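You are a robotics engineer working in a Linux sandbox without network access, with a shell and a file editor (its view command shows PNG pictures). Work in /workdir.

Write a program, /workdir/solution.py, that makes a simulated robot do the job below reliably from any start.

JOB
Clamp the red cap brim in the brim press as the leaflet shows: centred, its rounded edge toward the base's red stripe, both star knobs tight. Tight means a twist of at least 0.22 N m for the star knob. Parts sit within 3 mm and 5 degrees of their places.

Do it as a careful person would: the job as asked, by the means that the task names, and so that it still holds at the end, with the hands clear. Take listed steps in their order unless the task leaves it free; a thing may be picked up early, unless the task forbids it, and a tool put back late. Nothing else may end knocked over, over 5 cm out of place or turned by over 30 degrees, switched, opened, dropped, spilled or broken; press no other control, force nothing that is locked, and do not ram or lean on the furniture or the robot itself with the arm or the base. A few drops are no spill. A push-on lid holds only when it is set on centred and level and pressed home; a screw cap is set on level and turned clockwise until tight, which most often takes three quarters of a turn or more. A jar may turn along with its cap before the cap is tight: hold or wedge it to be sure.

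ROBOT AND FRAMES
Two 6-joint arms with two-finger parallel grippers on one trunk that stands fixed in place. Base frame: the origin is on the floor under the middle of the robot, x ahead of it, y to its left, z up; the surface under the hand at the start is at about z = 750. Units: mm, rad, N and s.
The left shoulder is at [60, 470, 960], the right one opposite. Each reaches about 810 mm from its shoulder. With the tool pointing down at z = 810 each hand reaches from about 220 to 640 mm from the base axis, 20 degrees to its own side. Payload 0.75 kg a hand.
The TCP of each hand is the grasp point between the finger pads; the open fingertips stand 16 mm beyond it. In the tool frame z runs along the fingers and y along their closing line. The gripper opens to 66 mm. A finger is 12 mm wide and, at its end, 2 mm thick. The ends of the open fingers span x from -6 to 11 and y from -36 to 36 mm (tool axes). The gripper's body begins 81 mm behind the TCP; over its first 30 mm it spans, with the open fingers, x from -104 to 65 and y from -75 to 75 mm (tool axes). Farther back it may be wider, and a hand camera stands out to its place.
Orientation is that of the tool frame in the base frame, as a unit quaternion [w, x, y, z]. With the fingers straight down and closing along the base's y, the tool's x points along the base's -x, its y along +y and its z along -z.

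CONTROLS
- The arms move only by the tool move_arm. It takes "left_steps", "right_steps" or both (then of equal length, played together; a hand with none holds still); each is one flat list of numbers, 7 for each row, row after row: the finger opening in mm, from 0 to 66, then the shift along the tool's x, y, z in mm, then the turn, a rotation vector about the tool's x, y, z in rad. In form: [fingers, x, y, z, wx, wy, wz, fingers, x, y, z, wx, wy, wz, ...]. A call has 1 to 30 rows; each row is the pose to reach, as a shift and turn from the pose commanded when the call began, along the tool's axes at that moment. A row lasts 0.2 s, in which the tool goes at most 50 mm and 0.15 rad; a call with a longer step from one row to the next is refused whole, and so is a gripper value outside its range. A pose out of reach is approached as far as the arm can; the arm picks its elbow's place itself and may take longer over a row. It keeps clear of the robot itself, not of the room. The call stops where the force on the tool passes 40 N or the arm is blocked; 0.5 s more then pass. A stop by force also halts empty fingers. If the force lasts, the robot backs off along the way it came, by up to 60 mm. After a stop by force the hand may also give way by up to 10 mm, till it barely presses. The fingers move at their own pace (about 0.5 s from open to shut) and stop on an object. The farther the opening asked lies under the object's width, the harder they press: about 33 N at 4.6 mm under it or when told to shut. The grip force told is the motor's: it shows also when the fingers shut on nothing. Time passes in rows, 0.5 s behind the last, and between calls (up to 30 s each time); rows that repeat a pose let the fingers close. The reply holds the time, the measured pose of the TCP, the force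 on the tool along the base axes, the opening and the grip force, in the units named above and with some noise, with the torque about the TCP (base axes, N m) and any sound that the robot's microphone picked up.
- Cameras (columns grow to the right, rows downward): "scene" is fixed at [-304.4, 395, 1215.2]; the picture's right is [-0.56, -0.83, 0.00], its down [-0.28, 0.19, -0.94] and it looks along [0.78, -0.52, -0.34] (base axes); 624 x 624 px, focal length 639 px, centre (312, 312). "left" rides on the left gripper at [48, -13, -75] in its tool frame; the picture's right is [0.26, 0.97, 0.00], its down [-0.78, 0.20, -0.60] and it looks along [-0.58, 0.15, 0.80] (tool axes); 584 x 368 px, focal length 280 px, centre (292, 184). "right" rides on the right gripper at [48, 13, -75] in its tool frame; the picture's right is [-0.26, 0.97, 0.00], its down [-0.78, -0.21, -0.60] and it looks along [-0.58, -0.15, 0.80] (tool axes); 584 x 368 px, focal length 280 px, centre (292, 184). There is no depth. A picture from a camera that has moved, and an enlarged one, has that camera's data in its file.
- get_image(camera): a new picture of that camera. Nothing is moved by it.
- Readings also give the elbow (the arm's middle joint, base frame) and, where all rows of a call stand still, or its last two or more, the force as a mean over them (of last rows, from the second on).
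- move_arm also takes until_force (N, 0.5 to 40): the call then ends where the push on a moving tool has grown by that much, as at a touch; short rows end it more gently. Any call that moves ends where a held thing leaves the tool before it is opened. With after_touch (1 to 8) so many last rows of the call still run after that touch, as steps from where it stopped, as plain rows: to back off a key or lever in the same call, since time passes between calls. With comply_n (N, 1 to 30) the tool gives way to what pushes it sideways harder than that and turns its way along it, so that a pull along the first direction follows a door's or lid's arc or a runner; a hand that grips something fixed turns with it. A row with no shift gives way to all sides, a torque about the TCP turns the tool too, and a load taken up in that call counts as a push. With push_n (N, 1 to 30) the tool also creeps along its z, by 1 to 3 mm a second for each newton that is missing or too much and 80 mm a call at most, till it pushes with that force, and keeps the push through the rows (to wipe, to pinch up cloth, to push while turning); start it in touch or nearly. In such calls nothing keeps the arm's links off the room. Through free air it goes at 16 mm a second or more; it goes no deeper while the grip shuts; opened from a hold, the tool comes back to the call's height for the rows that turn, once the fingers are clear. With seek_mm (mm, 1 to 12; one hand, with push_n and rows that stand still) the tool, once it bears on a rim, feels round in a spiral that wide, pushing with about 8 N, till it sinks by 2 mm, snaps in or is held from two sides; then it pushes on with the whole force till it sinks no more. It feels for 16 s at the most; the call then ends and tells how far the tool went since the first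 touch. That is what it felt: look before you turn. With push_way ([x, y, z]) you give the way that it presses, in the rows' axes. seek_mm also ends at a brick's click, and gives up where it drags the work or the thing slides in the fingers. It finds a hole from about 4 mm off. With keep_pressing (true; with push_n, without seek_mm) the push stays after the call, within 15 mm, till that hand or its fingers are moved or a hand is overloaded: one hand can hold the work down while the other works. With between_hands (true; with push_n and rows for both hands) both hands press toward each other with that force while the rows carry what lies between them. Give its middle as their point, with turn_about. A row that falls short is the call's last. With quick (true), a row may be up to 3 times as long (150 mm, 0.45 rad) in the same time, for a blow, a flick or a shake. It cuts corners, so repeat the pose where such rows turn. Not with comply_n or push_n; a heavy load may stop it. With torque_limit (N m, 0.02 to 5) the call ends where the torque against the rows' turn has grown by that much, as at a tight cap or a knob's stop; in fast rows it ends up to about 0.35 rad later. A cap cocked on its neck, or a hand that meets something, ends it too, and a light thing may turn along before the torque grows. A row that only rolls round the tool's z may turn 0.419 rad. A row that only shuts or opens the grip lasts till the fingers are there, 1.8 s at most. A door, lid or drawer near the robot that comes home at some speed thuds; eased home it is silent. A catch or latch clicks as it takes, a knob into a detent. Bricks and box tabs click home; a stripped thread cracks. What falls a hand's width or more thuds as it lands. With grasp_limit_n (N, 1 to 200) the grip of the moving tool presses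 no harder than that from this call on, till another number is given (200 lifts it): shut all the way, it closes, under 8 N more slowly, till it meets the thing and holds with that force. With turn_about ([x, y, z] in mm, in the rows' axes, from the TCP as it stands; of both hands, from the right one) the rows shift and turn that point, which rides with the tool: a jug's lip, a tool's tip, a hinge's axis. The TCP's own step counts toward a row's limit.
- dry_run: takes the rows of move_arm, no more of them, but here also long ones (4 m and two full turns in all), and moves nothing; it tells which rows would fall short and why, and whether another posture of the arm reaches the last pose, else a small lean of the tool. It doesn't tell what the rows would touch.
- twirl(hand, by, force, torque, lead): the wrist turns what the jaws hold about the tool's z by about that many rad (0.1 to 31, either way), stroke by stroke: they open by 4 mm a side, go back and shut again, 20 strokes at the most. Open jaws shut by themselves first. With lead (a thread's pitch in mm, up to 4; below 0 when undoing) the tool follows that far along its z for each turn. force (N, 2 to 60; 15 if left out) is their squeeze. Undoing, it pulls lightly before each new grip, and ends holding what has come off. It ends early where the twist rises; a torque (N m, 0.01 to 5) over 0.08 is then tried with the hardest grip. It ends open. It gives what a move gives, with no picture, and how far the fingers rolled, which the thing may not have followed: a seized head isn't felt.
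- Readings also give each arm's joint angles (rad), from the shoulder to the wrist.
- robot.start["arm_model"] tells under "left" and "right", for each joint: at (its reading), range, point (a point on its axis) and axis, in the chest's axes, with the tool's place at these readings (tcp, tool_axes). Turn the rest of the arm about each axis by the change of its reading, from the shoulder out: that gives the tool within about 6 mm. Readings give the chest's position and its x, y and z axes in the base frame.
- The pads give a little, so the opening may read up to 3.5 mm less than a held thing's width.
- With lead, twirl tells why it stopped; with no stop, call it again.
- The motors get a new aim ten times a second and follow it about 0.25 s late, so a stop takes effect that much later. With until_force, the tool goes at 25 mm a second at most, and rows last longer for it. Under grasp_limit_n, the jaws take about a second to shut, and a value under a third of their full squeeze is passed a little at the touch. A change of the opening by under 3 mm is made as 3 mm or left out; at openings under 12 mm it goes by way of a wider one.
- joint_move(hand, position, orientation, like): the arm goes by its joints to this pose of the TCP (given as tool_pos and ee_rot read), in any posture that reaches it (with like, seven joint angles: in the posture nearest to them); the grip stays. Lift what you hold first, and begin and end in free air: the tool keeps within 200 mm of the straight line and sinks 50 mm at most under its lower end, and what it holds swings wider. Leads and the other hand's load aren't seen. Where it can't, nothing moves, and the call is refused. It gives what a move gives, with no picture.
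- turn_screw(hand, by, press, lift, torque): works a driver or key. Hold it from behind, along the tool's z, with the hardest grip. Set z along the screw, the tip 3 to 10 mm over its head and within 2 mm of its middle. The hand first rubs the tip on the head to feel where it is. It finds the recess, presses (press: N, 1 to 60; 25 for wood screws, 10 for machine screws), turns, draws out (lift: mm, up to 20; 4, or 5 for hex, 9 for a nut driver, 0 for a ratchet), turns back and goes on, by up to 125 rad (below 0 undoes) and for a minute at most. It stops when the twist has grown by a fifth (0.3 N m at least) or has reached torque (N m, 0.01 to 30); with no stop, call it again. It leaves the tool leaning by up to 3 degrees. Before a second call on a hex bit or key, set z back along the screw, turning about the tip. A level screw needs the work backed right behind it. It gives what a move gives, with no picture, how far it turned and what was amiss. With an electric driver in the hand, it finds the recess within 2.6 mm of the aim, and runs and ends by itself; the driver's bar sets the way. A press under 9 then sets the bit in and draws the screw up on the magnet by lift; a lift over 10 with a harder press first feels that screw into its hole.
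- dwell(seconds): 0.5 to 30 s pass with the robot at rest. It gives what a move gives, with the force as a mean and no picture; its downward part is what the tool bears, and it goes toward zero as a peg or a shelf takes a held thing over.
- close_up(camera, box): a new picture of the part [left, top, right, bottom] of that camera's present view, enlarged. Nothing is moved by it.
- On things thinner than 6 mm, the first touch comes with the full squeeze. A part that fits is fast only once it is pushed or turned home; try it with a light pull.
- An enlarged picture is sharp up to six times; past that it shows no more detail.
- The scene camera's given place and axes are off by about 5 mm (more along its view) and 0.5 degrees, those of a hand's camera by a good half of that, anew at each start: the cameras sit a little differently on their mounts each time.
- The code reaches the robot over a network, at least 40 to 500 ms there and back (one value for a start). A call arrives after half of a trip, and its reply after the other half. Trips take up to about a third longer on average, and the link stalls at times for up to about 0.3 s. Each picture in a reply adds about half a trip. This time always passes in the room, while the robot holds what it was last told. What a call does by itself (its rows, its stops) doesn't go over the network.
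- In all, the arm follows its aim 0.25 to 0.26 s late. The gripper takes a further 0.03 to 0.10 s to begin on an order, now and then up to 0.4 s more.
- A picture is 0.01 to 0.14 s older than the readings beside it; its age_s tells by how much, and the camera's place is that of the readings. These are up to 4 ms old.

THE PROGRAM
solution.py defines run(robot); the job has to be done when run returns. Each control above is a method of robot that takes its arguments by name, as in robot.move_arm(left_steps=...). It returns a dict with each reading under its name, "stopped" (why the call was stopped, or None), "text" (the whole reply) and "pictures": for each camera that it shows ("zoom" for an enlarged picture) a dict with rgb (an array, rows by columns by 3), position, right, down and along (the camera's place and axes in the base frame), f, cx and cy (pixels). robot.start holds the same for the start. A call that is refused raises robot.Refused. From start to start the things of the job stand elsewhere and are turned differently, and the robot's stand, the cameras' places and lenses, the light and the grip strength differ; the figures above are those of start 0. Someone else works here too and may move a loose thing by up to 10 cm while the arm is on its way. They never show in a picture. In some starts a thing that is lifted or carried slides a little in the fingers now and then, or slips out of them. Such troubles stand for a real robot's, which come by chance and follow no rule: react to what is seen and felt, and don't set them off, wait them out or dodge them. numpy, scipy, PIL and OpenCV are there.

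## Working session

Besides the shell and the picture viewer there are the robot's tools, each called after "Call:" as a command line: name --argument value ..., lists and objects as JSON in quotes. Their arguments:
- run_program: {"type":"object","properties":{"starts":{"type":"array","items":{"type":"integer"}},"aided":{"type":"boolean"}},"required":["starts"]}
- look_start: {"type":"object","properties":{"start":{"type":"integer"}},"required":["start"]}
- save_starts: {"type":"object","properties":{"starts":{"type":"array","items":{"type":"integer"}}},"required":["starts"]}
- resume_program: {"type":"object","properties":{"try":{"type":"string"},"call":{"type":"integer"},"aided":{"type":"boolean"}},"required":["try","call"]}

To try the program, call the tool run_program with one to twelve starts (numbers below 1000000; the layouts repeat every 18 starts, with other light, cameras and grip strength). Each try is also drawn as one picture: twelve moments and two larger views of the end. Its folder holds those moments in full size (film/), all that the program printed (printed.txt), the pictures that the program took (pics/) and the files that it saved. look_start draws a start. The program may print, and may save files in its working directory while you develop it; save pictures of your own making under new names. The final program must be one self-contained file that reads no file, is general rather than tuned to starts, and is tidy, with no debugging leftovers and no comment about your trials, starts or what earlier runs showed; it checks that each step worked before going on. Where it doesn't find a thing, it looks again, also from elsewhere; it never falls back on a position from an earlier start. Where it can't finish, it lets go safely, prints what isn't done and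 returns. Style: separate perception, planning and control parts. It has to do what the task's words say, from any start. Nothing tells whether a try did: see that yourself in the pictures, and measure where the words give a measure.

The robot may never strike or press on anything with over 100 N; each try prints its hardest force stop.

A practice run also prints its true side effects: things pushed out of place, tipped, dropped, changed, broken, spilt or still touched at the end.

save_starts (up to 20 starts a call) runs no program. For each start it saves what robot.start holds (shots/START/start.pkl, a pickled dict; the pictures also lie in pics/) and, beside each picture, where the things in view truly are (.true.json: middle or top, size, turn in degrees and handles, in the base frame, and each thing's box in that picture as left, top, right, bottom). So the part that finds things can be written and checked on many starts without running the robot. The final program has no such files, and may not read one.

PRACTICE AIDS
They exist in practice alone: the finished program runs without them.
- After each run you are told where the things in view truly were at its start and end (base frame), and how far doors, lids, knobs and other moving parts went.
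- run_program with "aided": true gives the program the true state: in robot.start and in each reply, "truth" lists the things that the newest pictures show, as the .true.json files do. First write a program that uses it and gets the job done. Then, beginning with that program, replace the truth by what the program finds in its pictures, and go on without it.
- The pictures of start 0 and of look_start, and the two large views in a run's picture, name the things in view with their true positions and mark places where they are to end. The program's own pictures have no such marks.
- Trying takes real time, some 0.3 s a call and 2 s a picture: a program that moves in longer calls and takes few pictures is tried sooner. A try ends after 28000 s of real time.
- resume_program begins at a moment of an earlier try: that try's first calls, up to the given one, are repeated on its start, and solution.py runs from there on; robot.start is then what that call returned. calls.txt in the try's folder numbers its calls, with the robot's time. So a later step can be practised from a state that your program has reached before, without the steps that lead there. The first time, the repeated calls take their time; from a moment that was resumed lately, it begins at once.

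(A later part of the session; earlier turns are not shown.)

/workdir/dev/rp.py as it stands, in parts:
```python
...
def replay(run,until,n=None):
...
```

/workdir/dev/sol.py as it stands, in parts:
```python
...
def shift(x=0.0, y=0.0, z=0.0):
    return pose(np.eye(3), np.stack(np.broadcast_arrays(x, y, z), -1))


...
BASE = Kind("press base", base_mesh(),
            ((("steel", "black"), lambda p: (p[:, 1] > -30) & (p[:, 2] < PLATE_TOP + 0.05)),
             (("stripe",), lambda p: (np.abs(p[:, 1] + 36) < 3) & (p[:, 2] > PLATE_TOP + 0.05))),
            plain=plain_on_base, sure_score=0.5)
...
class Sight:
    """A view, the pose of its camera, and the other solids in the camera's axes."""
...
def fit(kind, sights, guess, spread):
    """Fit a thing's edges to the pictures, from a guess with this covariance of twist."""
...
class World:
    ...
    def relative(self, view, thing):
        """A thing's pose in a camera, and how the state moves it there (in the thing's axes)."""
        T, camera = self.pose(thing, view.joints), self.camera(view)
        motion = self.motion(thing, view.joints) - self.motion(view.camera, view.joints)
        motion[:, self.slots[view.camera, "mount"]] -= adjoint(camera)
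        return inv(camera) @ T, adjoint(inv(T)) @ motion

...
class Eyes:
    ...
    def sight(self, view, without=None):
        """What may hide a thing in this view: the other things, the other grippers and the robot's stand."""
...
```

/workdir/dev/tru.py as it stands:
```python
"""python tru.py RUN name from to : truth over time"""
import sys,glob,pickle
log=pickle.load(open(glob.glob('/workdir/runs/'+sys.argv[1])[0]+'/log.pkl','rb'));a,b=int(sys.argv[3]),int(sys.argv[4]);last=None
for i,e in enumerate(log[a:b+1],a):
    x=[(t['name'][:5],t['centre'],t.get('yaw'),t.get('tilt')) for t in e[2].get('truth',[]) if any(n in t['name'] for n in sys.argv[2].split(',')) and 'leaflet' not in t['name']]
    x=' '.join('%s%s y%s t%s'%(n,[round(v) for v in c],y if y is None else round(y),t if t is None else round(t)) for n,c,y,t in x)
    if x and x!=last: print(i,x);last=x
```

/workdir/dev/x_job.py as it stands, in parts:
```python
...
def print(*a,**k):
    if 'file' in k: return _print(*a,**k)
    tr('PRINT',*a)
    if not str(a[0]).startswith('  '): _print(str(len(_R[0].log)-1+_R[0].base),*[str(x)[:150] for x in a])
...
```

```bash
cd /workdir && ls runs/025_start77 | head -30; cat dev/rp.py; cat dev/x_job.py; awk -F'[][ ]' '$2>=60 && $2<=150' runs/025_start77/trace.txt | cut -c1-220 | head -150
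```

```text
calls.txt
ck_107_filllower.pkl
ck_189_fillbrim.pkl
ck_209_fillsleeve.pkl
ck_226_fillsleeve.pkl
ck_252_fillupper.pkl
ck_272_fillwasher.pkl
ck_287_fillwasher.pkl
ck_302_fillstar.pkl
ck_399_fillstar.pkl
ck_40_place_base.pkl
film
film.png
log.pkl
obs_102.jpg
obs_104.jpg
obs_107.jpg
obs_109.jpg
obs_111.jpg
obs_115.jpg
obs_117.jpg
obs_120.jpg
obs_122.jpg
obs_124.jpg
obs_127.jpg
obs_130.jpg
obs_132.jpg
obs_134.jpg
obs_136.jpg
obs_139.jpg
"""replay(run, until): the job as it stood when call `until` was about to be made (logged replies, from the last checkpoint)"""
from dv import *
import sol
KINDS={k.name:k for k in (BASE,BRIM_BOARD,CLAMP_BOARD,LEAFLET,LOWER,UPPER,BRIM,SLEEVE,WASHER,KNOB)}
class Halt(BaseException): pass
class Replay:
    class Refused(Exception): pass
    def __init__(s,log,i,until): s.log,s.i,s.until=log,i,until;s.start=s.reply(0)
    def reply(s,i):
        r=dict(s.log[i][2]);r['pictures']={c:dict(p,rgb=rgb(p)) for c,p in r['pictures'].items()};return r
    def __getattr__(s,n):
        def f(**k):
            s.i+=1
            if s.i>=s.until or s.i>=len(s.log): raise Halt
            if s.log[s.i][0]!=n: print('DIVERGED at',s.i,n,s.log[s.i][0]);raise Halt
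            if 'refused' in s.log[s.i][2]: raise s.Refused(s.log[s.i][2]['refused'])
            return s.reply(s.i)
        return f
_look=Eyes.look
def look(s,c):
    v=_look(s,c);v.n=s.link.robot.i;VIEWS[v.n]=v;return v
Eyes.look=look;VIEWS={}
def checkpoint(run,n,until=10**6):
    run=glob.glob('/workdir/runs/'+run)[0];log=load(run)
    cks={int(f.split('ck_')[1].split('_')[0]):f for f in sorted(glob.glob(run+'/ck_*'),reverse=True)};k=max([k for k in cks if k<=n],default=0)
    robot=Replay(log,k,until)
    if not k: return Job(robot),''
    class U(pickle.Unpickler):
        def persistent_load(s,i): return robot if i=='robot' else getattr(sol,i[4:]) if i[:4]=='cls:' else KINDS.get(i)
    return U(open(cks[k],'rb')).load(),cks[k]
def replay(run,until,n=None):
    job,f=checkpoint(run,until-1 if n is None else n,until)
    if f: job.survey=lambda:None
    if f and 'place_base' not in f:
        first=[True];pb=job.place_base
        job.place_base=lambda:(first.pop() if first else pb())
    try: job.work()
    except (Halt,Trouble): pass
    return job
def fit_picture(eyes,v,t,scale=2):
    """matched rim points green, unmatched red"""
    f=eyes.measure(v,t);o=Outline(t.kind,f.pose,Sight(v,np.eye(4),eyes.sight(v,t).solids),700);o.keep(v.is_free(o.pixels));o.place(f.pose)
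    slack=max(1,.25*np.median(o.scale));miss,clear=v.edges_near(o.pixels,o.normals,slack)
    im=cv2.resize((255*(v.rgb/np.quantile(v.rgb,.98)).clip(0,1)**.8).astype('uint8'),None,fx=scale,fy=scale,interpolation=cv2.INTER_CUBIC)
    for p,r,m,c in zip((o.pixels+.5)*scale,o.rim,miss,clear):
        if r: cv2.circle(im,(int(p[0]),int(p[1])),1,(255,0,0) if c==0 else (0,255,0) if abs(m)<.9*slack else (255,255,0) if m>0 else (0,120,255),-1)
    print(t.kind.name,f.points,round(f.match,2),'faint',v.faint);return im
import os as _os, traceback as _tb, sys as _sys
_KINDS={k.name:k for k in (BASE,BRIM_BOARD,CLAMP_BOARD,LEAFLET,LOWER,UPPER,BRIM,SLEEVE,WASHER,KNOB)}
_trace=open('trace.txt','w');_R=[None];_T0=_time.time()
def tr(*a): print('[%d %.0fs]'%(len(_R[0].log)-1+_R[0].base,_R[0].clock()),*a,file=_trace,flush=True)
def _clock(s): return next((e[2]['clock'] for e in s.log[::-1] if 'clock' in e[2]),0)
Log.clock=_clock;Log.base=0
_print=print
def print(*a,**k):
    if 'file' in k: return _print(*a,**k)
    tr('PRINT',*a)
    if not str(a[0]).startswith('  '): _print(str(len(_R[0].log)-1+_R[0].base),*[str(x)[:150] for x in a])
class _P(_pickle.Pickler):
    def persistent_id(s,o):
        if isinstance(o,Kind): return o.name if o.name in _KINDS else 'finger'
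        if isinstance(o,Log): return 'robot'
        if isinstance(o,type) and globals().get(o.__name__) is o and o.__module__==Job.__module__: return 'cls:'+o.__name__
        if isinstance(o,View) and not getattr(o,'blank',False): return 'view'
class _U(_pickle.Unpickler):
    def persistent_load(s,i): return _R[0] if i=='robot' else globals()[i[4:]] if i[:4]=='cls:' else _KINDS.get(i)
def _ck(job,name):
    for v in job.worker.blanks.values(): v.blank=True;v.maps={}
    _P(open('ck_%d_%s.pkl'%(len(_R[0].log)-1+_R[0].base,name),'wb')).dump(job)
def _overlay(eyes,v):
    im=np.clip(v.rgb*1.3,0,255).astype('uint8')
    for t in eyes.world.things:
        T=eyes.world.pose(t,v.joints)
        if not v.may_show(t.kind.mesh,inv(eyes.world.camera(v))@T) or t.kind is LEAFLET: continue
        o=Outline(t.kind,T,eyes.sight(v,t),500);ok=v.is_free(o.pixels)
        for (x,y),r in zip(o.pixels[ok]+.5,o.rim[ok]): im[int(y),int(x)]=(0,255,0) if r else (0,255,255)
    return im
_dig,_mea,_look=Eyes.digest,Eyes.measure,Eyes.look;_fits=[]
def _measure(s,v,t,*a,**k):
    f=_mea(s,v,t,*a,**k)
    if f.points>=20: _fits.append('%s%d'%(t.kind.name.split()[0][:4] if t.kind not in(BRIM_BOARD,CLAMP_BOARD) else 'B',100*f.match))
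    return f
def _lk(s,c):
    v=_look(s,c);v.n=len(_R[0].log)-1+_R[0].base;return v
def _digest(s,v,*a,**k):
    _fits.clear();out=_dig(s,v,*a,**k);tr('see',v.camera,v.n,*_fits)
    im=_overlay(s,v);cv2.putText(im,str(v.n),(4,16),0,.55,(255,255,0));cv2.imwrite('obs_%d.jpg'%v.n,im[...,::-1],[1,93]);return out
Eyes.digest,Eyes.measure,Eyes.look=_digest,_measure,_lk
_cand=Eyes.candidates
def _candidates(s,k,v,a,n,*b,**kw):
    C=_cand(s,k,v,a,n,*b,**kw);tr('cand',k.name,*['%d@%s'%(100*c[0],k.middle_at(c[1]).round().astype(int).tolist()) for c in C[:n+1]]);return C
Eyes.candidates=_candidates
_fol=Arm.follow
def _follow(s,path,*a,**k):
    _fol(s,path,*a,**k);g=s.world.tool(s.hand,path[-1]);t=s.tool
    tr('  at',s.hand,t[:3,3].round(1),'miss',(t-g)[:3,3].round(1),'tilt %.0f'%np.degrees(np.arccos(-t[2,2])),'F',s.reading('ft_force'),'op',s.reading('opening'))
Arm.follow=_follow
def _wrap(cls,n):
    f=getattr(cls,n)
    def g(s,*a,**k):
        tr(n.upper(),*[x.kind.name if isinstance(x,(Thing,Seat)) else x if isinstance(x,(str,float,int)) else np.round(x).tolist() if np.size(x)<4 else '' for x in a if not isinstance(x,Kind)])
        if cls is Job and n in('fill','place_base','finish'): _ck(s,n+(a[0].kind.name.split()[0] if a else ''))
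        return f(s,*a,**k)
    setattr(cls,n,g)
for _c,_n in((Job,'fill place_base check_brim inspect'),(Worker,'take set_down let_go drag tighten refind centre'),(Arm,'')):
    for _m in _n.split():
        if hasattr(_c,_m): _wrap(_c,_m)
np.set_printoptions(suppress=True,linewidth=200)
def run(robot):
    robot=_R[0]=Log(robot)
    try:
        if 'scene' not in robot.start['pictures'] or robot.start.get('clock',0)>1:
            f=min(open('/workdir/dev/resume.txt').read().split(),key=lambda f:abs(_U(open(f,'rb')).load().worker.link.reply['clock']-robot.start['clock']));robot.base=int(f.split('ck_')[1].split('_')[0]);job=_U(open(f,'rb')).load();job.worker.link.reply=dict(job.worker.link.reply,**{k:v for k,v in robot.start.items() if k!='pictures'})
            Job.survey=lambda s:None;job.worker.link.arms=job.worker.arms
            if 'place_base' not in f: Job.place_base=lambda s:None
        else: job=Job(robot)
        try: job.work()
        except Trouble as e: print('Giving up:',e)
        job.leave();print('undone',[s.kind.name for s in job.seats if not s.done])
    except Exception:
        t=_tb.format_exc();tr(t);_print(t[-130:])
    finally:
        tr('END real %.0f'%(_time.time()-_T0));robot.save()
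[60 165s]   at right [282.6 -61.7 796.7] miss [ 0.5 -0.5  0.2] tilt 0 F [0.5, 0.4, 3.0] op 36.0
[62 170s]   at right [266.7  43.2 782.7] miss [ 15.5 -12.4 -13.8] tilt 2 F [-2.8, -18.7, -6.0] op 7.4
[65 175s]   at right [265.5  41.1 862.8] miss [-0.8 -1.4 -0.1] tilt 2 F [-1.0, -0.9, -3.9] op 36.5
[65 175s] REFIND press base 
[66 179s]   at right [311.  -52.1 920.4] miss [0.9 0.7 0.4] tilt 14 F [6.1, 11.7, 0.0] op 65.9
[68 182s]   at right [379.   6. 909.] miss [ -1.   -1.2 -11. ] tilt 28 F [4.6, 10.3, -0.4] op 65.9
[70 185s]   at right [450.5 -53.5 921.1] miss [ 0.5 -0.7  1.1] tilt 14 F [1.5, 3.8, -2.5] op 65.9
[71 185s] see right 67 leaf96 B81 B41 brim100 star76
[71 185s] see right 69 B97 B94 lowe97 brim92
[71 185s] see right 71 B92 B96 uppe97 slee92 star95 star92 wash95
[71 185s] cand press base 73@[370, 24, 798] 52@[386, 22, 798]
[71 185s] see right 67 pres92 leaf93 B61 B66 lowe100 brim96 star88
[71 185s] see right 69 pres72 B97 B88 lowe97 brim90
[71 185s] see right 71 pres71 B92 B96 uppe97 slee92 star96 star92 wash95
[71 185s] DRAG press base right  -112.0 [9.0, -35.0]
[72 195s]   at right [437.9  -7.5 906.5] miss [ 0.4  1.  -0.9] tilt 23 F [-5.1, -9.0, 0.6] op 36.0
[73 195s] see right 73 pres71 pres69 leaf98 B85 B71 brim92 star92
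[74 198s]   at right [461.1   1.6 843.6] miss [-0.5  0.2 -2.5] tilt 22 F [-7.5, -10.6, 1.4] op 36.0
[75 198s] see right 75 pres78 pres75 leaf100 B90 B72 brim80
[76 201s]   at right [480.9   8.6 794.4] miss [-0.8 -0.5 -1.5] tilt 22 F [-10.0, -11.6, 2.1] op 36.0
[78 205s]   at right [477.4 -19.9 791.7] miss [-16.5  18.2  -2.8] tilt 22 F [8.1, 17.1, -6.9] op 7.4
[79 207s]   at right [476.6 -25.8 791.6] miss [-19.5  21.   -2.8] tilt 22 F [6.8, 17.4, -7.5] op 7.4
[82 211s]   at right [474.  -27.3 869.1] miss [-1.8 -0.6 -2.3] tilt 22 F [-0.7, -0.1, -4.2] op 36.3
[82 211s] REFIND press base 
[83 215s]   at right [309.3 -49.7 923.5] miss [-0.8  3.6  3.4] tilt 14 F [5.0, 8.7, -2.1] op 65.9
[85 218s]   at right [452.3 -52.5 918.7] miss [ 2.3  0.8 -1.3] tilt 14 F [-7.7, -9.7, -1.3] op 65.9
[87 221s]   at right [379.9   8.1 919.2] miss [-0.1  1.4 -0.8] tilt 29 F [6.3, 10.8, -0.7] op 65.9
[88 221s] see right 84 leaf87 B48 B95 lowe98 brim100 star95
[88 221s] see right 86 B70 B81 brim96 slee100 star95
[88 221s] see right 88 B98 B100 lowe96 brim95 star92
[88 221s] cand press base 68@[370, 6, 797] 40@[313, 23, 798]
[88 221s] see right 84 pres78 leaf93 B47 B96 lowe96 brim100 star95
[88 221s] see right 86 pres63 B69 B93 brim97 slee100 star95
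[88 221s] see right 88 pres66 B100 B100 lowe95 brim94 star92
[88 221s] DRAG press base left  -112.0 [-30.0, -52.0]
[89 231s]   at right [ 301.6 -439.1 1110.8] miss [1.6 1.  0.8] tilt 0 F [4.9, 1.1, 4.1] op 65.9
[90 235s]   at left [436.   17.3 900.6] miss [-1.9  0.2 -1.1] tilt 28 F [-4.4, 6.8, 0.3] op 35.5
[91 235s] see left 91 pres94 leaf89 B98 uppe100 slee100 wash72 wash71
[92 238s]   at left [460.2  -4.9 843.1] miss [ 0.2  1.8 -0.8] tilt 28 F [-7.2, 6.8, 1.3] op 35.5
[93 238s] see left 93 pres82 leaf98 B98 slee100
[94 241s]   at left [477.3 -24.5 796.1] miss [-0.5  0.8 -0.4] tilt 28 F [-6.8, 9.3, 2.3] op 35.5
[96 245s]   at left [481.6 -53.8 790.5] miss [40.8 33.8 -5.9] tilt 27 F [-0.6, 15.2, -0.4] op 5.0
[97 248s]   at left [467.  -87.8 787.7] miss [44.7 31.9 -8.4] tilt 28 F [1.3, 14.3, 0.0] op 2.9
[100 253s]   at left [462.5 -85.  869. ] miss [ 0.  -0.9  4.6] tilt 28 F [9.8, -15.1, -1.1] op 36.3
[100 253s] REFIND press base 
[101 258s]   at left [450.7  -9.9 917.6] miss [ 0.8  0.2 -2.4] tilt 28 F [7.5, -7.1, -1.4] op 65.9
[103 260s]   at left [379.9 -72.2 925.8] miss [-0.1 -2.   5.9] tilt 29 F [5.4, -5.7, -1.9] op 65.9
[106 270s]   at left [379.8  50.2 919. ] miss [-0.2  0.4 -1. ] tilt 29 F [3.9, -7.9, -1.7] op 65.9
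[107 270s] see left 102 leaf100 B99 B100 brim96 star90
[107 270s] see left 104 B91 star100 wash89
[107 270s] see left 107 B100 B100 lowe75 brim100 slee100 star94 wash90
[107 270s] cand press base 78@[351, -22, 798] 16@[389, 39, 798]
[107 270s] see left 102 pres76 leaf100 B95 B100 brim96 star90
[107 270s] see left 104 pres61 B92 star100 wash86
[107 270s] see left 107 pres66 B96 B97 lowe79 brim100 slee100 star96 wash90
[107 270s] FILL lower mould
[107 270s] PRINT    miss lower mould [ 187.  -259.2   -6.9] [ 0.1  0.2 13.1]
[107 270s] TAKE left lower mould 
[108 284s]   at left [335.8 295.5 881.4] miss [ 1.2  0.1 -0. ] tilt 0 F [5.3, -3.4, -2.0] op 65.9
[109 284s] see left 109 leaf100 B26 lowe87 brim100
[110 286s]   at left [333.3 293.1 831.8] miss [-1.3 -1.9 -0.1] tilt 0 F [2.0, -0.5, 2.5] op 65.9
[111 286s] see left 111 leaf98 B44 lowe71 lowe89 brim98
[112 288s]   at left [335.8 293.6 792. ] miss [ 0.8 -1.2  0.7] tilt 0 F [0.3, -1.6, 2.9] op 65.9
[114 292s]   at left [336.  294.5 839.7] miss [ 0.5  0.4 -1.3] tilt 0 F [-1.3, -0.4, -7.4] op 45.4
[115 292s] see left 115 leaf100 B87 lowe94 brim15
[115 292s] SET_DOWN lower mould lower mould
[116 296s]   at left [350.7 -25.4 829.2] miss [-2.6 -0.4  2. ] tilt 1 F [1.3, -0.3, -0.3] op 45.4
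[117 296s] see left 117 pres89 leaf100 B97 lowe99 star100
[118 299s]   at left [356.6 -26.6 802.7] miss [ 1.7 -1.6  4.6] tilt 0 F [-3.7, 4.8, 4.1] op 45.4
[119 301s]   at left [356.1 -25.3 825.1] miss [-0.5  1.3 -3.5] tilt 0 F [0.0, -2.1, -6.2] op 45.4
[120 301s] see left 120 pres89 leaf100 B95 lowe95 star96
[121 304s]   at left [357.9 -28.  801.6] miss [ 0.3 -1.   3.4] tilt 2 F [0.0, 0.2, 4.6] op 45.4
[122 304s] see left 122 pres61 B97 lowe98 star89
[123 307s]   at left [358.5 -27.6 827.2] miss [ 0.5  0.3 -1.3] tilt 2 F [1.7, -2.9, -6.0] op 45.4
[124 307s] see left 124 pres84 leaf100 B97 lowe97 star96
[125 310s]   at left [357.5 -25.6 801.7] miss [ 0.9 -0.6  3.7] tilt 3 F [-6.1, 7.4, 3.9] op 45.4
[126 312s]   at left [357.4 -25.9 826. ] miss [-0.  -0.3 -2.5] tilt 4 F [0.2, -1.4, -6.5] op 45.4
[127 312s] see left 127 pres90 leaf100 B96 lowe99 star97
[128 315s]   at left [352.8 -25.4 801.6] miss [-0.9 -0.2  3.7] tilt 4 F [-0.2, 0.6, 2.6] op 45.4
[129 316s]   at left [351.2 -25.9 827.5] miss [-1.7 -0.5 -0.9] tilt 5 F [1.4, -0.9, -6.4] op 45.4
[130 316s] see left 130 pres69 B97 lowe99 star100
[131 320s]   at left [357.  -26.  801.4] miss [-0.2  0.1  3.5] tilt 4 F [-1.0, 1.2, 3.2] op 45.4
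[132 320s] see left 132 pres69 B96 lowe97 star100
[133 322s]   at left [356.6 -24.3 826.5] miss [-0.1  1.  -1.8] tilt 4 F [0.2, -1.9, -6.4] op 45.4
[134 322s] see left 134 pres88 leaf100 B98 lowe95 star96
[135 325s]   at left [353.6 -24.  800.9] miss [ 0.7 -1.2  3.1] tilt 5 F [-0.1, -0.4, 3.0] op 45.4
[136 325s] see left 136 pres68 B96 lowe96
[136 325s] LET_GO lower mould lower mould
[138 329s]   at left [352.8 -23.2 845.5] miss [ 0.1 -0.1  1.6] tilt 5 F [-2.1, 1.3, -3.0] op 62.6
[139 329s] see left 139 pres77 leaf100 B97 B97 lowe95 star95 star96
[139 329s] PRINT    miss lower mould [ 2.7  0.1 -0.1] [-0.2 -2.2  0.1]
[140 332s]   at left [308.3 -70.4 921.4] miss [-1.5 -0.8  0.9] tilt 17 F [6.9, -16.5, 0.7] op 65.9
[142 335s]   at left [381.   -9.6 920.8] miss [1.  0.1 0.8] tilt 14 F [9.7, -12.9, 1.0] op 65.9
[143 335s] see left 141 pres64 leaf97 B69 B81 uppe93 lowe97 brim100 slee100 wash86 wash88
[143 335s] see left 143 pres78 leaf100 B97 lowe77 lowe86 brim98
[143 335s] PRINT    miss lower mould [ 4.2  0.2 -0.2] [0.1 0.5 0.1]
[143 335s] PRINT    miss lower mould [ 4.2  0.2 -0.2] [0.1 0.5 0.1]
[144 338s]   at left [379.5  -8.9 918.7] miss [-0.5  0.7 -1.3] tilt 14 F [8.7, -11.7, -0.9] op 65.9
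[146 344s]   at left [310.   50.5 920.1] miss [0.2 0.1 0.1] tilt 0 F [3.7, -6.2, -1.5] op 65.9
[147 344s] see left 145 pres75 leaf100 B99 lowe82 brim98
[147 344s] see left 147 pres64 B94 lowe69 lowe88 slee100 wash78 wash83
[147 344s] PRINT    miss lower mould [ 4.1 -0.6  0.8] [-0.1 -0.1  0.1]
[147 344s] TAKE left lower mould 
[148 350s]   at left [351.6 -19.7 887.8] miss [ 1.1  0.9 -1.5] tilt 0 F [-6.9, 13.0, -1.4] op 65.9
[149 350s] see left 149 pres75 leaf100 B97 B97 uppe100 lowe95 star97 star85
[150 352s]   at left [350.  -22.  839.9] miss [-0.1 -0.5  0.4] tilt 0 F [-1.0, 3.1, 1.5] op 65.9
```

```bash
cd /workdir && cat src/50_planning.py; cat src/20_shapes.py
```

```text
# ======================================================================================
# Planning: what is in the way, and how the arms get past it
# ======================================================================================

def finger_points(*openings):
    """Points along the fingers' long edges and faces."""
    levels = np.array(FINGER_TIP + FINGER_ROOT)[::-1]
    z = np.array([16, 12, 7, 1, -6, -15, -25, -36, -50, -66])
    back, front, inner, outer = (np.interp(z, levels[:, 0], column) for column in levels.T[1:])
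    edges = [(back, inner), (front, inner), (back, outer), (front, outer), ((back + front) / 2, outer)]
    return np.vstack([np.c_[x, side * (y + opening / 2), z][:10 if i == 0 else 2]
                      for i, opening in enumerate(openings) for x, y in edges for side in (1, -1)])


# Centres of 12 mm balls that fill out the near side of the gripper's body and its cameras.
BODY_POINTS = np.array([(x, y, -93) for x in np.linspace(-92, 53, 8) for y in np.linspace(-63, 63, 7)]
                       + [(x, y, z) for x, z in ((-120, -125), (-120, -150), (55, -125)) for y in (-25, 0, 25)])


class Terrain:
    """The heights of all that stands on the table. Where it was not seen to be bare, it counts as cluttered."""

    CLUTTER = 90.0
    MARGINS = ((0, 12), (2, 16), (4, 22), (8, 30), (16, 36), (28, 44))   # of fingers and of BODY_POINTS

    def __init__(self, world, known, edge, without=None):
        self.heights = np.full(TABLE_GRID.shape, TABLE, np.float32)
        for thing in world.things:
            if thing is not without and thing.parent not in HANDS:
                points = carry(world.pose(thing), thing.kind.cloud)
                np.maximum.at(self.heights, TABLE_GRID.index(points), points[:, 2].astype(np.float32))
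        self.heights = cv2.morphologyEx(self.heights, cv2.MORPH_CLOSE, np.ones((3, 3), np.uint8))
        x = TABLE_GRID.point(*np.indices(known.shape))[..., 0]
        cluttered = ~known & ((x < STAND_FRONT) | (x > edge + 16))
        self.heights[cluttered] = np.maximum(self.heights[cluttered], TABLE + self.CLUTTER)
        self.known, self.maps = known, {}

    def grown(self, margin):
        if margin not in self.maps:
            self.maps[margin] = cv2.dilate(self.heights, disc(margin / TABLE_GRID.cell)) + margin - 1.5
        return self.maps[margin]

    def room(self, tools, near_points):
        """How many of the margins the gripper keeps at each pose; `near_points` ride with the tool."""
        tools, kept = tools.astype(np.float32), True
        for points, margins in zip((near_points, BODY_POINTS), zip(*self.MARGINS)):
            points = carry(tools, points.astype(np.float32))
            cells = np.ravel_multi_index(TABLE_GRID.index(points), TABLE_GRID.shape)
            kept = kept & np.array([(points[..., 2] > self.grown(m).ravel()[cells]).all(-1) for m in margins])
        return kept.sum(0)

    @cached_property
    def free_radius(self):
        """How far each cell lies from the nearest step in height."""
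        steps = cv2.morphologyEx(self.heights, cv2.MORPH_GRADIENT, np.ones((3, 3), np.uint8)) > 1.5
        flat = self.known & ~steps & (self.heights < TABLE + BOARD_TOP + 2)
        return ndimage.distance_transform_edt(flat) * TABLE_GRID.cell


class Reach:
    """What one arm can reach, and by which way."""

    def __init__(self, world, hand):
        self.world, self.hand, self.model = world, hand, world.arms[hand]

    @property
    def shoulder(self):
        return carry(self.world.stand(self.hand), self.model.shoulder[None])[0]

    def strain(self, tools):
        """What each tool pose costs the arm: little in mid range, infinite beyond it."""
        q = self.world.joints_for(self.hand, tools)
        bends = q[..., [2, 4]]
        fine = ((q > self.model.low + 0.12) & (q < self.model.high - 0.12)).all(-1) & (bends > 0.28).all(-1)
        return np.where(fine, 16 * (np.maximum(0.62 - bends, 0) ** 2).sum(-1) + 0.08 * q[..., 5] ** 2, np.inf)

    def raised(self, tool, heights):
        """The pose raised by each height, and drawn in where the arm is too short for that."""
        tools = shift(z=heights) @ tool
        wrist = carry(tools, np.array([[0, 0, -self.model.lengths[2]]]))[..., 0, :] - self.shoulder
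        longest = max(0.975 * self.model.lengths[:2].sum(), norm(wrist[0]))
        excess = np.maximum(norm(wrist[:, :2]) - np.sqrt(np.maximum(longest ** 2 - wrist[:, 2] ** 2, 0)), 0)
        return shift(*(-excess[:, None] * unit(wrist[:, :2])).T) @ tools

    def backed(self, tool, distance, terrain):
        """The pose drawn back along the fingers, or raised where there is no room or reach for that."""
        back = tool @ shift(z=-distance)
        if np.isfinite(self.strain(back)) and terrain.room(back[None], finger_points(WIDE_OPEN))[0] >= 3:
            return back
        return self.raised(tool, np.array([0, distance]))[1]

    def line(self, start, end):
        """Joint readings that take the tool straight from one pose to another."""
        twist = offset(start, end)
        shares = np.linspace(0, 1, 2 + int(norm(twist[:3]) / 12))[1:, None]
        return self.checked(self.world.joints_for(self.hand, start @ nudge(shares * twist)))

    def checked(self, path):
        if not ((path > self.model.low + 0.03) & (path < self.model.high - 0.03)).all():
            raise Trouble(f"the way leads out of the {self.hand} arm's reach")
        return path

    def route(self, goal, terrain, near_points):
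        """Joint readings up, across and down to a tool pose, as low as leaves good room."""
        ends, options = (self.world.pose(self.hand), goal), []
        for level in min(end[2, 3] for end in ends) + np.array([0, 25, 50, 75, 100, 130, 160, 200, 250]):
            lifts = [self.raised(end, np.linspace(0, max(level - end[2, 3], 0), 5)) for end in ends]
            up, down = self.world.joints_for(self.hand, np.array(lifts))
            path = np.vstack([up[1:], down[::-1]])
            if ((path > self.model.low + 0.03) & (path < self.model.high - 0.03)).all():
                across = self.world.tool(self.hand, np.linspace(up[-1], down[-1], 60))
                options.append((terrain.room(across, near_points).min(), -level, path))
        room, _, path = max(options, key=lambda option: option[:2], default=(0, 0, None))
        if room < 3:
            raise Trouble(f"the {self.hand} arm finds no clear way")
        return path

    def viewpoints(self, view, points, need, count, terrain=None):
        """Tool poses whose pictures, masked like `view`, cover the points according to need."""
        x, y, z, yaw, lean = (a.ravel() for a in np.meshgrid(
            np.arange(240, 530, 70), self.shoulder[1] - np.sign(self.shoulder[1]) * np.arange(0, 560, 60),
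            [TABLE + 260] + [TABLE + 170] * (terrain is not None), np.arange(12) * WHOLE / 12, [-0.5, -0.25, 0, 0.3]))
        tools = shift(x, y, z) @ tool_down(yaw, lean)
        tools = tools[self.strain(tools) < 0.7]
        if terrain:
            tools = tools[terrain.room(tools, finger_points(WIDE_OPEN)) == len(terrain.MARGINS)]
        shown = view.shows(carry(inv(tools @ self.world.mount(self.hand)), points), 250 if terrain else 400)
        chosen = []
        for _ in range(count):
            best = np.argmax(shown @ need)
            chosen.append(tools[best])
            need = need * (1 - 0.5 * shown[best])
            shown[norm(tools[:, :3, 3] - tools[best, :3, 3]) < 80] *= 0.7
            shown[best] = 0
        return chosen


# ======================================================================================
# Planning: grasps, and places to change them
# ======================================================================================

@dataclass(eq=False)
class Seat:
    """A place for a thing: its pose in `parent`, and heights above that pose."""
    kind: Kind
    local: np.ndarray
    entry: float = 0.0      # where it may first touch on the way down
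    drop: float = 1.0       # where it is let go
    parent: Thing = None
    thing: Thing = None     # what sits there
    done: bool = False

    @property
    def on_stud(self):
        return self.parent is not None and self.kind not in (LOWER, BRIM)

    def probes(self):
        """The seat, then places on a spiral round it at which to feel for its mouth."""
        count = np.arange(18 if self.parent and self.kind is not BRIM else 3)
        radius = 0.85 * np.sqrt(count) * (len(count) > 3)
        along, across = (1.4, 0.7) if self.kind.grip.spins == 2 else (1, 1)
        steps = shift(along * radius * np.cos(2.4 * count), across * radius * np.sin(2.4 * count))
        return [replace(self, local=self.local @ step) for step in steps @ turn_z(0.003 * radius * np.sin(1.7 * count))]


class Errand:
    """The cheapest way to get a thing to its seat, putting it down for a new grasp where need be."""

    ROOM_COSTS = np.array([np.inf, 5, 2, 0.7, 0, 0, 0])
    RISE, LIFTS = 25.0, (0, 2, 4, 7)

    def __init__(self, world, reaches, terrain, thing, seat):
        self.world, self.reaches, self.terrain, self.thing, self.seat = world, reaches, terrain, thing, seat
        self.kind, self.grip = thing.kind, thing.kind.grip
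        self.fingers = finger_points(self.grip.opening, self.grip.width + 6)

    def costs(self, poses, holds, rise, most_slant=0.16):
        """For each hand, pose, twin and hold, the cost of having the tool there and `rise` above."""
        local = (self.kind.twins[:, None] @ holds).reshape(-1, 4, 4)
        down, slant = -poses[:, 2, :3] @ local[:, :3, 2].T, np.abs(poses[:, 2, :3] @ local[:, :3, 1].T)
        i, j = np.nonzero((down > 0.55) & (slant < np.maximum(slant.min(1, keepdims=True) + 0.05, most_slant)))
        tools = poses[i] @ local[j]
        cost = np.array([np.maximum(reach.strain(tools), reach.strain(shift(z=rise) @ tools))
                         for reach in self.reaches.values()]) + 3 * np.arccos(np.minimum(down[i, j], 1)) ** 2
        for part in np.array_split(np.flatnonzero(np.isfinite(cost).any(0)), len(tools) // 4000 + 1):
            cost[:, part] += self.ROOM_COSTS[self.terrain.room(tools[part], self.fingers)]
        out = np.full((len(HANDS),) + down.shape, np.inf)
        out[:, i, j] = cost + 6 * slant[i, j]
        return out.reshape(len(HANDS), len(poses), -1, len(holds))

    def seat_costs(self, seat, holds):
        """As `costs`, at a seat. A knob goes on its stud only when held along the tool's axis."""
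        T = shift(z=seat.drop + 1) @ self.world.pose(seat.parent) @ seat.local
        cost = self.costs(T[None], holds, max(seat.entry - seat.drop, 0) + self.RISE)[:, 0]
        if self.kind is KNOB and seat.parent:
            star = carry(inv(holds), np.array([[0, 0, self.grip.station]]))[:, 0]
            cost[..., (holds[:, 2, 2] > -np.cos(0.1)) | (np.abs(star[:, 0]) > 2.5)] = np.inf
        return cost

    @cached_property
    def stopovers(self):
        """Resting poses on free, flat places."""
        grid, free = TABLE_GRID, self.terrain.free_radius.copy()
        cells = grid.point(*np.indices(grid.shape))
        free[np.min([norm(cells - reach.shoulder[:2]) for reach in self.reaches.values()], 0) > 600] = 0
        poses = []
        while len(poses) < 400 and free.max() > 32:
            best = np.unravel_index(np.argmax(np.minimum(free, 60) - np.abs(cells[..., 1] - self.midway) / 10
                                              - 100 * (free <= 32)), grid.shape)
            free[norm(cells - cells[best]) < 45] = 0
            for roll, period in self.kind.rests[:3 if self.kind is KNOB else 1]:
                yaws = np.arange(0, period - 0.01, WHOLE / 12) if roll or self.grip.spins < 3 else np.zeros(1)
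                poses += list(self.kind.resting(roll, yaws, *cells[best], self.terrain.heights[best]))
        poses = np.reshape(poses, (-1, 4, 4))
        return poses[self.terrain.free_radius[grid.index(carry(poses, self.kind.surface[0]))].min(1) > 10]

    @property
    def midway(self):
        return self.world.pose(self.seat.parent)[1, 3]

    @cached_property
    def tables(self):
        """The cost of each hand and hold at each stopover, and the cost of going on from each."""
        holds, fees = self.grip.holds
        at = self.costs(shift(z=1) @ self.stopovers, holds, self.RISE).min(2)
        togo = self.seat_costs(self.seat, holds).min(1)
        for _ in range(2):
            onward = (at + (togo + fees)[:, None]).min((0, 2)) + self.grip.bother
            togo = np.minimum(togo, (at + onward[:, None]).min(1, initial=np.inf))
        return togo, onward

    def grasp(self, shunned=()):
        """The hand, and the tool's pose in the thing's axes, with which to take it up."""
        holds, fees = self.grip.holds
        T = self.world.pose(self.thing)
        level = turn_z(np.arctan2(-T[2, 0], T[2, 1]) * (self.grip.spins > 2 and abs(T[2, 2]) < 0.95))
        here = self.costs((T @ level)[None], holds, self.RISE, 0.5)[:, 0] + fees
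        local = level @ self.kind.twins[:, None] @ holds
        for tool in shunned:
            here += 3 * (norm(offset(tool, T @ local.reshape(-1, 4, 4)) / np.repeat([25, 0.4], 3)) < 1
                         ).reshape(local.shape[:2])
        total = here + self.seat_costs(self.seat, holds).min(1)[:, None]
        if total.min() > here.min() + self.grip.bother + 1:
            total = here + self.tables[0][:, None]
        if np.isinf(total.min()):
            raise Trouble(f"no hand can bring the {self.kind.name} to its place")
        hand, twin, hold = np.unravel_index(total.argmin(), total.shape)
        return HANDS[hand], local[twin, hold]

    def destination(self, aside=False):
        """The seat or a stopover, so turned and with such a drop that the thing can be let go there as it is held."""
        hand, holds = HANDS.index(self.thing.parent), inv(self.thing.local)[None]
        options = [(np.inf, None, 0)]
        for lift in self.LIFTS:
            if not aside and self.seat.drop + lift <= self.seat.entry - 2:
                seat = replace(self.seat, drop=self.seat.drop + lift)
                cost = self.seat_costs(seat, holds)[hand, :, 0] + lift
                options.append((cost.min(), seat, cost.argmin()))
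        if min(option[0] for option in options) > self.grip.bother + 1 and len(self.stopovers):
            for lift in self.LIFTS:
                cost = self.costs(shift(z=1 + lift) @ self.stopovers, holds, self.RISE)[hand, :, :, 0]
                cost += np.minimum(self.tables[1], 100)[:, None] + lift
                best, twin = np.unravel_index(cost.argmin(), cost.shape)
                options.append((cost.min(), Seat(self.kind, self.stopovers[best], drop=1 + lift), twin))
        _, seat, twin = min(options, key=lambda option: option[0])
        if seat is None:
            raise Trouble(f"the {self.kind.name} cannot be set down as it is held")
        return replace(seat, local=seat.local @ self.kind.twins[twin])


# ======================================================================================
# Planning: a place for the base
# ======================================================================================

class BasePlanner:
    """The base is too heavy to lift, but slides when drawn by a stud. States are (x, y, yaw)."""

    UPRIGHT_REACH, DRAG_REACH = 560.0, 640.0   # from the shoulder, with the tool upright and leant
    GYRATION, STEP = 111.0, 12.0
    HEIGHT, OPENING, LEAD = 42.0, 36.0, 25.0   # of the grip on the stud; how far the command runs ahead
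    RIM = np.array([(x, y, 0) for x in np.linspace(-135, 135, 9) for y in (-42, 0, 42) if y or abs(x) == 135])

    def __init__(self, world, reaches, terrain, seats):
        self.world, self.reaches, self.terrain, self.seats = world, reaches, terrain, seats
        self.shoulders = np.array([reach.shoulder[:2] for reach in reaches.values()])
        self.gap = ndimage.distance_transform_edt(terrain.known & (terrain.heights < TABLE + 2)) * TABLE_GRID.cell

    @staticmethod
    def lever(states, x):
        return np.asarray(x)[..., None] * np.stack([np.cos(states[:, 2]), np.sin(states[:, 2])], -1)

    @classmethod
    def drawn(cls, states, stud, step):
        """The states after a stud was drawn by a short step."""
        lever = cls.lever(states, stud)
        turn = (lever[:, 0] * step[:, 1] - lever[:, 1] * step[:, 0]) / (STUD_X ** 2 + cls.GYRATION ** 2)
        states = states + np.c_[lever + step, turn]
        return states - np.c_[cls.lever(states, stud), 0 * turn]

    def clearance(self, states):
        return self.gap[TABLE_GRID.index(carry(shift(*states.T[:2]) @ turn_z(states[:, 2]), self.RIM))].min(1)

    def awkwardness(self, states):
        """How far the tools would have to lean at the seats, and how many things would change hands."""
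        total = np.maximum(25 - self.clearance(states), 0) / 15
        backs = inv(shift(*states.T[:2]) @ turn_z(states[:, 2]))
        for thing in (thing for thing in self.world.things if thing.kind in (SLEEVE, KNOB) and not thing.parent):
            local = carry(backs, thing.kind.middle_at(thing.local)[None])[:, 0, :2]
            total += np.maximum(75 - norm(np.maximum(np.abs(local) - (130, 30), 0)), 0) / 15
        for seat in self.seats:
            ways = states[:, :2] + self.lever(states, seat.local[0, 3]) - self.shoulders[:, None]
            along = np.abs((ways * self.lever(states, 1)).sum(-1)) if seat.kind.grip.spins < 3 else norm(ways)
            with np.errstate(invalid="ignore"):
                beyond = along - np.sqrt(self.UPRIGHT_REACH ** 2 - norm(ways) ** 2 + along ** 2 + 1e-6)
            beyond = np.nan_to_num(beyond, nan=500)
            cost = (np.maximum(beyond + 25, 0) / 25) ** 2 if seat.kind is KNOB else (np.maximum(beyond, 0) / 90) ** 2
            cost += np.maximum(beyond - (10 if seat.kind is KNOB else 110), 0)
            places = [self.world.pose(thing)[:2, 3] for thing in self.world.all(seat.kind)]
            own = norm(self.shoulders - np.mean(places, 0)).argmin()
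            total += np.minimum(cost[own], cost[1 - own] + seat.kind.grip.bother)
        return total

    def drags(self, start, fee):
        """First drags (stud's x, shift) of the best plans of up to three drags, each costing `fee`; None is to stay."""
        states, spent, firsts = start[None], np.zeros(1), np.zeros((1, 3))
        tightest = min(self.clearance(states)[0] - 2, 8)
        plans = [(self.awkwardness(states), firsts)]
        for depth in range(3):
            index, stud, way = (a.ravel() for a in np.meshgrid(
                np.arange(len(states)), (-STUD_X, STUD_X), np.arange(24) * WHOLE / 24))
            states, spent, firsts, found = states[index], spent[index] + fee, firsts[index], []
            step = self.STEP * np.c_[np.cos(way), np.sin(way)]
            hands = np.ones((len(states), len(HANDS)), bool)
            for count in range(1, 22):
                hands &= norm((states[:, :2] + self.lever(states, stud))[:, None] - self.shoulders) < self.DRAG_REACH
                states = self.drawn(states, stud, step)
                gap = self.clearance(states)
                spent = spent + self.STEP / 200 + (np.maximum(22 - gap, 0) / 25) ** 2
                firsts = firsts if depth else np.c_[stud, count * step]
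                fine = (gap >= tightest) & hands.any(1)
                states, spent, firsts, stud, step, hands = (a[fine] for a in (states, spent, firsts, stud, step, hands))
                found += [(states, spent, firsts)] * (count > 2)
            states, spent, firsts = (np.concatenate(parts) for parts in zip(*found))
            order = np.argsort(spent)
            order = order[np.unique(np.round(states[order] / (8, 8, 0.06)), axis=0, return_index=True)[1]]
            states, spent, firsts = states[order], spent[order], firsts[order]
            plans.append((spent + self.awkwardness(states), firsts))
            order = np.unique(np.r_[np.argsort(plans[-1][0])[:100], np.arange(0, len(spent), len(spent) // 250 + 1)])
            states, spent, firsts = states[order], spent[order], firsts[order]
        totals, firsts = (np.concatenate(parts) for parts in zip(*plans))
        order = np.argsort(totals)
        order = order[np.sort(np.unique(firsts[order], axis=0, return_index=True)[1])]
        return [(first[0], first[1:]) if first[0] else None for first in firsts[order[:40]]]

    def hold(self, base, stud, step):
        """The hand, and the tool's pose in the base's axes, that pushes the stud with a pad; or None."""
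        yaw, lean = (a.ravel() for a in np.meshgrid(np.arange(36) * WHOLE / 36, np.arange(-0.6, 0.61, 0.1)))
        local = shift(stud, 0, self.HEIGHT) @ tool_down(yaw, lean) @ shift(-2, 0, -4)
        tools = self.world.pose(base) @ local
        askew = np.arccos(np.minimum(np.abs(tools[:, :2, 1] @ unit(step)), 1))
        cost = np.where(askew < 0.8, 3 * askew ** 2 + 3 * lean ** 2, np.inf)
        for share in (0, 0.5, 1):
            cost += Errand.ROOM_COSTS[self.terrain.room(shift(*share * step) @ tools, finger_points(self.OPENING))]
        moves = (shift(), shift(z=75), shift(*(step + self.LEAD * unit(step))), shift(*step, 75))
        cost = cost + [np.max([reach.strain(move @ tools) for move in moves], 0) for reach in self.reaches.values()]
        hand, best = np.unravel_index(cost.argmin(), cost.shape)
        return (HANDS[hand], local[best]) if np.isfinite(cost.min()) else None

    def next_drag(self, base, fee):
        """The hand, hold, stud and shift of the best drag that can be done; None if it had best stay."""
        for drag in self.drags(state_of(self.world.pose(base)), fee):
            if drag is None:
                break
            if hold := self.hold(base, *drag):
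                return *hold, *drag
        return None


def state_of(T):
    return np.r_[T[:2, 3], heading(T[:3, 0])]

# ======================================================================================
# Geometry: the shapes of the things (origin under the middle, long side along x)
# ======================================================================================

class Mesh:
    """A solid made of lofts. A loft is a stack of outlines; a hollow one closes on itself."""

    def __init__(self, *lofts, hollow=()):
        vertices, faces = [], []
        for outlines, looped in [(a, False) for a in lofts] + [(a, True) for a in hollow]:
            outlines = np.asarray(outlines, float)
            index = np.arange(outlines[..., 0].size).reshape(outlines.shape[:2])
            a, d = (index, np.roll(index, -1, 0)) if looped else (index[:-1], index[1:])
            b, c = np.roll(a, -1, 1), np.roll(d, -1, 1)
            corners = [(a, b, c), (a, c, d)]
            if not looped:
                first, last = index[0], index[-1]
                corners += [(first[0], first[2:], first[1:-1]), (last[0], last[1:-1], last[2:])]
            triangles = np.vstack([np.stack(np.broadcast_arrays(*three), -1).reshape(-1, 3)
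                                   for three in corners])
            points = outlines.reshape(-1, 3)
            if np.linalg.det(points[triangles] - points.mean(0)).sum() < 0:
                triangles = triangles[:, ::-1]
            faces.append(triangles + sum(map(len, vertices)))
            vertices.append(points)
        self.vertices, self.faces = np.vstack(vertices), np.vstack(faces)
        self.middle = (self.vertices.min(0) + self.vertices.max(0)) / 2
        self.radius = norm(self.vertices - self.middle).max()
        a, b, c = np.moveaxis(self.vertices[self.faces], 1, 0)
        self.areas, self.normals = norm(np.cross(b - a, c - a)) / 2, unit(np.cross(b - a, c - a))
        sides = np.sort(self.faces[:, [0, 1, 1, 2, 2, 0]].reshape(-1, 2), 1)
        order = np.lexsort(sides.T)
        pairs = (order // 3).reshape(-1, 2)
        bend = (self.normals[pairs[:, 0]] * self.normals[pairs[:, 1]]).sum(1)
        bent = bend < 0.99999
        self.edges, self.edge_faces = sides[order[::2]][bent], pairs[bent]
        self.creased = bend[bent] < 0.8

    def scatter(self, count):
        """Points spread evenly over the surface, and the normals there."""
        steps = np.arange(count) + 0.5
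        face = np.searchsorted(np.cumsum(self.areas), steps / count * self.areas.sum())
        u, v = np.sqrt(steps * 0.7548777 % 1)[:, None], (steps * 0.5698403 % 1)[:, None]
        a, b, c = np.moveaxis(self.vertices[self.faces[face]], 1, 0)
        return a + u * (b - a) + u * v * (c - b), self.normals[face]


def stack(*levels):
    """A loft of rectangles, each given as (z, x from, x to, y from, y to)."""
    return [[(a, c, z), (b, c, z), (b, d, z), (a, d, z)] for z, a, b, c, d in levels]


def block(half_x, half_y, bottom, top, x=0.0, y=0.0):
    return stack(*[(z, x - half_x, x + half_x, y - half_y, y + half_y) for z in (bottom, top)])


def ribbon(x, half_y, bottom, top):
    """A loft along x of upright rectangles."""
    x, y, bottom, top = np.broadcast_arrays(x, half_y, bottom, top)
    return np.stack([np.c_[x, -y, bottom], np.c_[x, y, bottom], np.c_[x, y, top], np.c_[x, -y, top]], 1)


def lathe(profile, sides=32, x=0.0, y=0.0):
    """A turned loft from (radius, z) pairs; a third number is the height of six lobes."""
    angle = np.arange(sides) * 2 * np.pi / sides
    rings = [(radius + sum(lobes) * np.cos(6 * angle), z) for radius, z, *lobes in profile]
    return [np.c_[x + r * np.cos(angle), y + r * np.sin(angle), np.full(sides, z)] for r, z in rings]


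def tube(outer, inner, height, outer_chamfer, inner_chamfer):
    a, b = outer_chamfer, inner_chamfer
    return lathe([(outer - a, 0), (outer, a), (outer, height - a), (outer - a, height),
                  (inner + b, height), (inner, height - b), (inner, b), (inner + b, 0)])


PLATE_TOP, STUD_X, STUD_TOP = 14.0, 112.0, 93.0
BAR_BOTTOM, BAR_TOP = 29.0, 43.0
SLEEVE_LENGTH, WASHER_THICKNESS, KNOB_HEIGHT = 54.0, 3.0, 26.0
BOARD_TOP, PITCH = 8.0, 1.25


def base_mesh():
    lofts = [block(135, 42, 0, PLATE_TOP), block(130, 4.5, PLATE_TOP, PLATE_TOP + 0.1, y=-36)]
    for side in (-1, 1):
        lofts += [lathe([(3.8, PLATE_TOP), (3.9, STUD_TOP - 1), (2.9, STUD_TOP)], 20, x=side * STUD_X),
                  block(50, 1.9, PLATE_TOP, PLATE_TOP + 4.5, y=side * 26.8),
                  block(1.9, 16, PLATE_TOP, PLATE_TOP + 4.5, x=side * 83.5)]
    return Mesh(*lofts)


def lower_mould_mesh():
    x = 95 * np.sin(np.linspace(-1, 1, 25) * np.arcsin(79.6 / 95))
    return Mesh(ribbon(x, 23, 0, np.sqrt(95 ** 2 - x ** 2) - 45))


def upper_mould_mesh():
    x = np.linspace(-69.7, 69.7, 19)
    arch = np.r_[0, np.sqrt(98 ** 2 - x ** 2) - 68.9, 0]
    holes = [lathe([(4.7, BAR_TOP - 0.05), (4.7, BAR_TOP + 0.02)], 20, x=side * STUD_X) for side in (-1, 1)]
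    return Mesh(block(130, 20, BAR_BOTTOM, BAR_TOP),
                ribbon(np.r_[-77.2, x, 77.2], 20.05, arch, BAR_BOTTOM + 0.5), *holes)


def brim_mesh():
    """A curved shell; the rounded edge is toward -y and the section at x = 0 is centred."""
    t = np.sin(np.linspace(-1, 1, 41) * np.pi / 2)
    angle = t * np.arcsin(76.2 / 97.7)
    front = 38.7 - 67.8 * np.maximum(1 - np.abs(t) ** 2.52, 0) ** (1 / 2.17)
    back = 29.2 + 9.8 * t ** 2

    def edge(y, radius):
        return np.c_[radius * np.sin(angle), y, radius * np.cos(angle) - 59.9]

    return Mesh(np.stack([edge(front, 95.3), edge(back, 95.3), edge(back, 97.7), edge(front, 97.7)], 1))


def knob_mesh():
    star = lathe([(9.9, 9.5), (17.35, 12.8, 1.5), (17.35, 22.8, 1.5), (16.2, 24, 1.4), (3, KNOB_HEIGHT)], 48)
    return Mesh(star, hollow=[lathe([(9.4, 0), (9.9, 0.5), (9.9, 9.5), (4.3, 9.5), (4.3, 1), (5.3, 0)], 24)])


def finger_mesh(side, levels, margin=0.0):
    """One finger in the tool's axes with the gripper shut."""
    return Mesh(stack(*[(z + margin * (z > 0), a - margin, b + margin, side * (c - margin), side * (d + margin))
                        for z, a, b, c, d in levels]))


FINGER_TIP = [(16, -1.8, 8.2, -0.1, 1.5), (-36, -20, 18.4, 4.9, 25)]
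FINGER_ROOT = [(-36.1, -21, 19, 5, 27), (-42, -27, 23.5, 5.5, 27), (-52, -32, 26, 6.5, 27), (-82, -32, 26, 9, 27)]
```

```bash
cd /workdir/dev && export OMP_NUM_THREADS=1 && cat > b1.py <<'E'
from rp import *
job=replay('025_start77',144)
w,e=job.world,job.eyes;b=job.base
L0=b.local.copy()
print('cov sd',np.sqrt(np.diag(w.cov[b.slot,b.slot])).round(3))
for n in (117,120,122,139,141,143):
    if n not in VIEWS: continue
    v=VIEWS[n];row=[]
    for dx in range(-8,9):
        b.local=L0@shift(dx)
        T,slope=w.relative(v,b)
        f=fit(BASE,[Sight(v,np.eye(4),e.sight(v,b).solids)],T,np.diag(np.square([.05,.5,.3,.003,.003,.003])))
        row.append(int(100*f.match))
    b.local=L0
    print(n,row)
E
python b1.py; cd ..; python dev/tru.py 025_start77 "press base,lower mould" 100 150 | tail -12
```

```text
   miss lower mould [ 187.  -259.2   -6.9] [ 0.1  0.2 13.1]
   miss lower mould [ 2.7  0.1 -0.1] [-0.2 -2.2  0.1]
   miss lower mould [ 4.2  0.2 -0.2] [0.1 0.5 0.1]
   miss lower mould [ 4.2  0.2 -0.2] [0.1 0.5 0.1]
cov sd [0.85 0.82 0.12 0.   0.   0.  ]
117 [30, 29, 31, 31, 33, 33, 38, 46, 47, 47, 46, 46, 36, 36, 37, 37, 38]
120 [33, 44, 44, 42, 48, 48, 48, 37, 36, 37, 40, 39, 40, 40, 37, 35, 35]
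122 [52, 53, 55, 50, 55, 51, 54, 60, 55, 54, 50, 58, 64, 65, 63, 64, 56]
139 [68, 70, 72, 72, 74, 75, 76, 75, 79, 77, 77, 86, 92, 87, 83, 76, 74]
141 [55, 55, 52, 51, 53, 53, 57, 61, 60, 65, 66, 71, 80, 72, 71, 63, 62]
143 [65, 66, 66, 67, 68, 67, 70, 73, 77, 74, 78, 86, 84, 72, 72, 74, 73]
121 press[353, -20, 796] y148 t0 lower[360, -25, 792] y-32 t1
123 press[353, -20, 796] y148 t0 lower[360, -25, 818] y-32 t2
125 press[353, -20, 796] y148 t0 lower[359, -22, 793] y-32 t1
126 press[353, -20, 796] y148 t0 lower[359, -23, 817] y-32 t1
128 press[353, -20, 796] y148 t0 lower[354, -22, 793] y-32 t0
129 press[353, -20, 796] y148 t0 lower[353, -23, 818] y-33 t0
130 press[353, -20, 796] y148 t0 lower[352, -23, 818] y-33 t0
131 press[353, -20, 796] y148 t0 lower[358, -22, 793] y-32 t1
133 press[353, -20, 796] y148 t0 lower[358, -21, 817] y-32 t1
134 press[353, -20, 796] y148 t0 lower[358, -21, 818] y-32 t1
135 press[353, -20, 796] y148 t0 lower[355, -20, 792] y-32 t1
137 press[353, -20, 796] y148 t0 lower[353, -20, 789] y-32 t0
```

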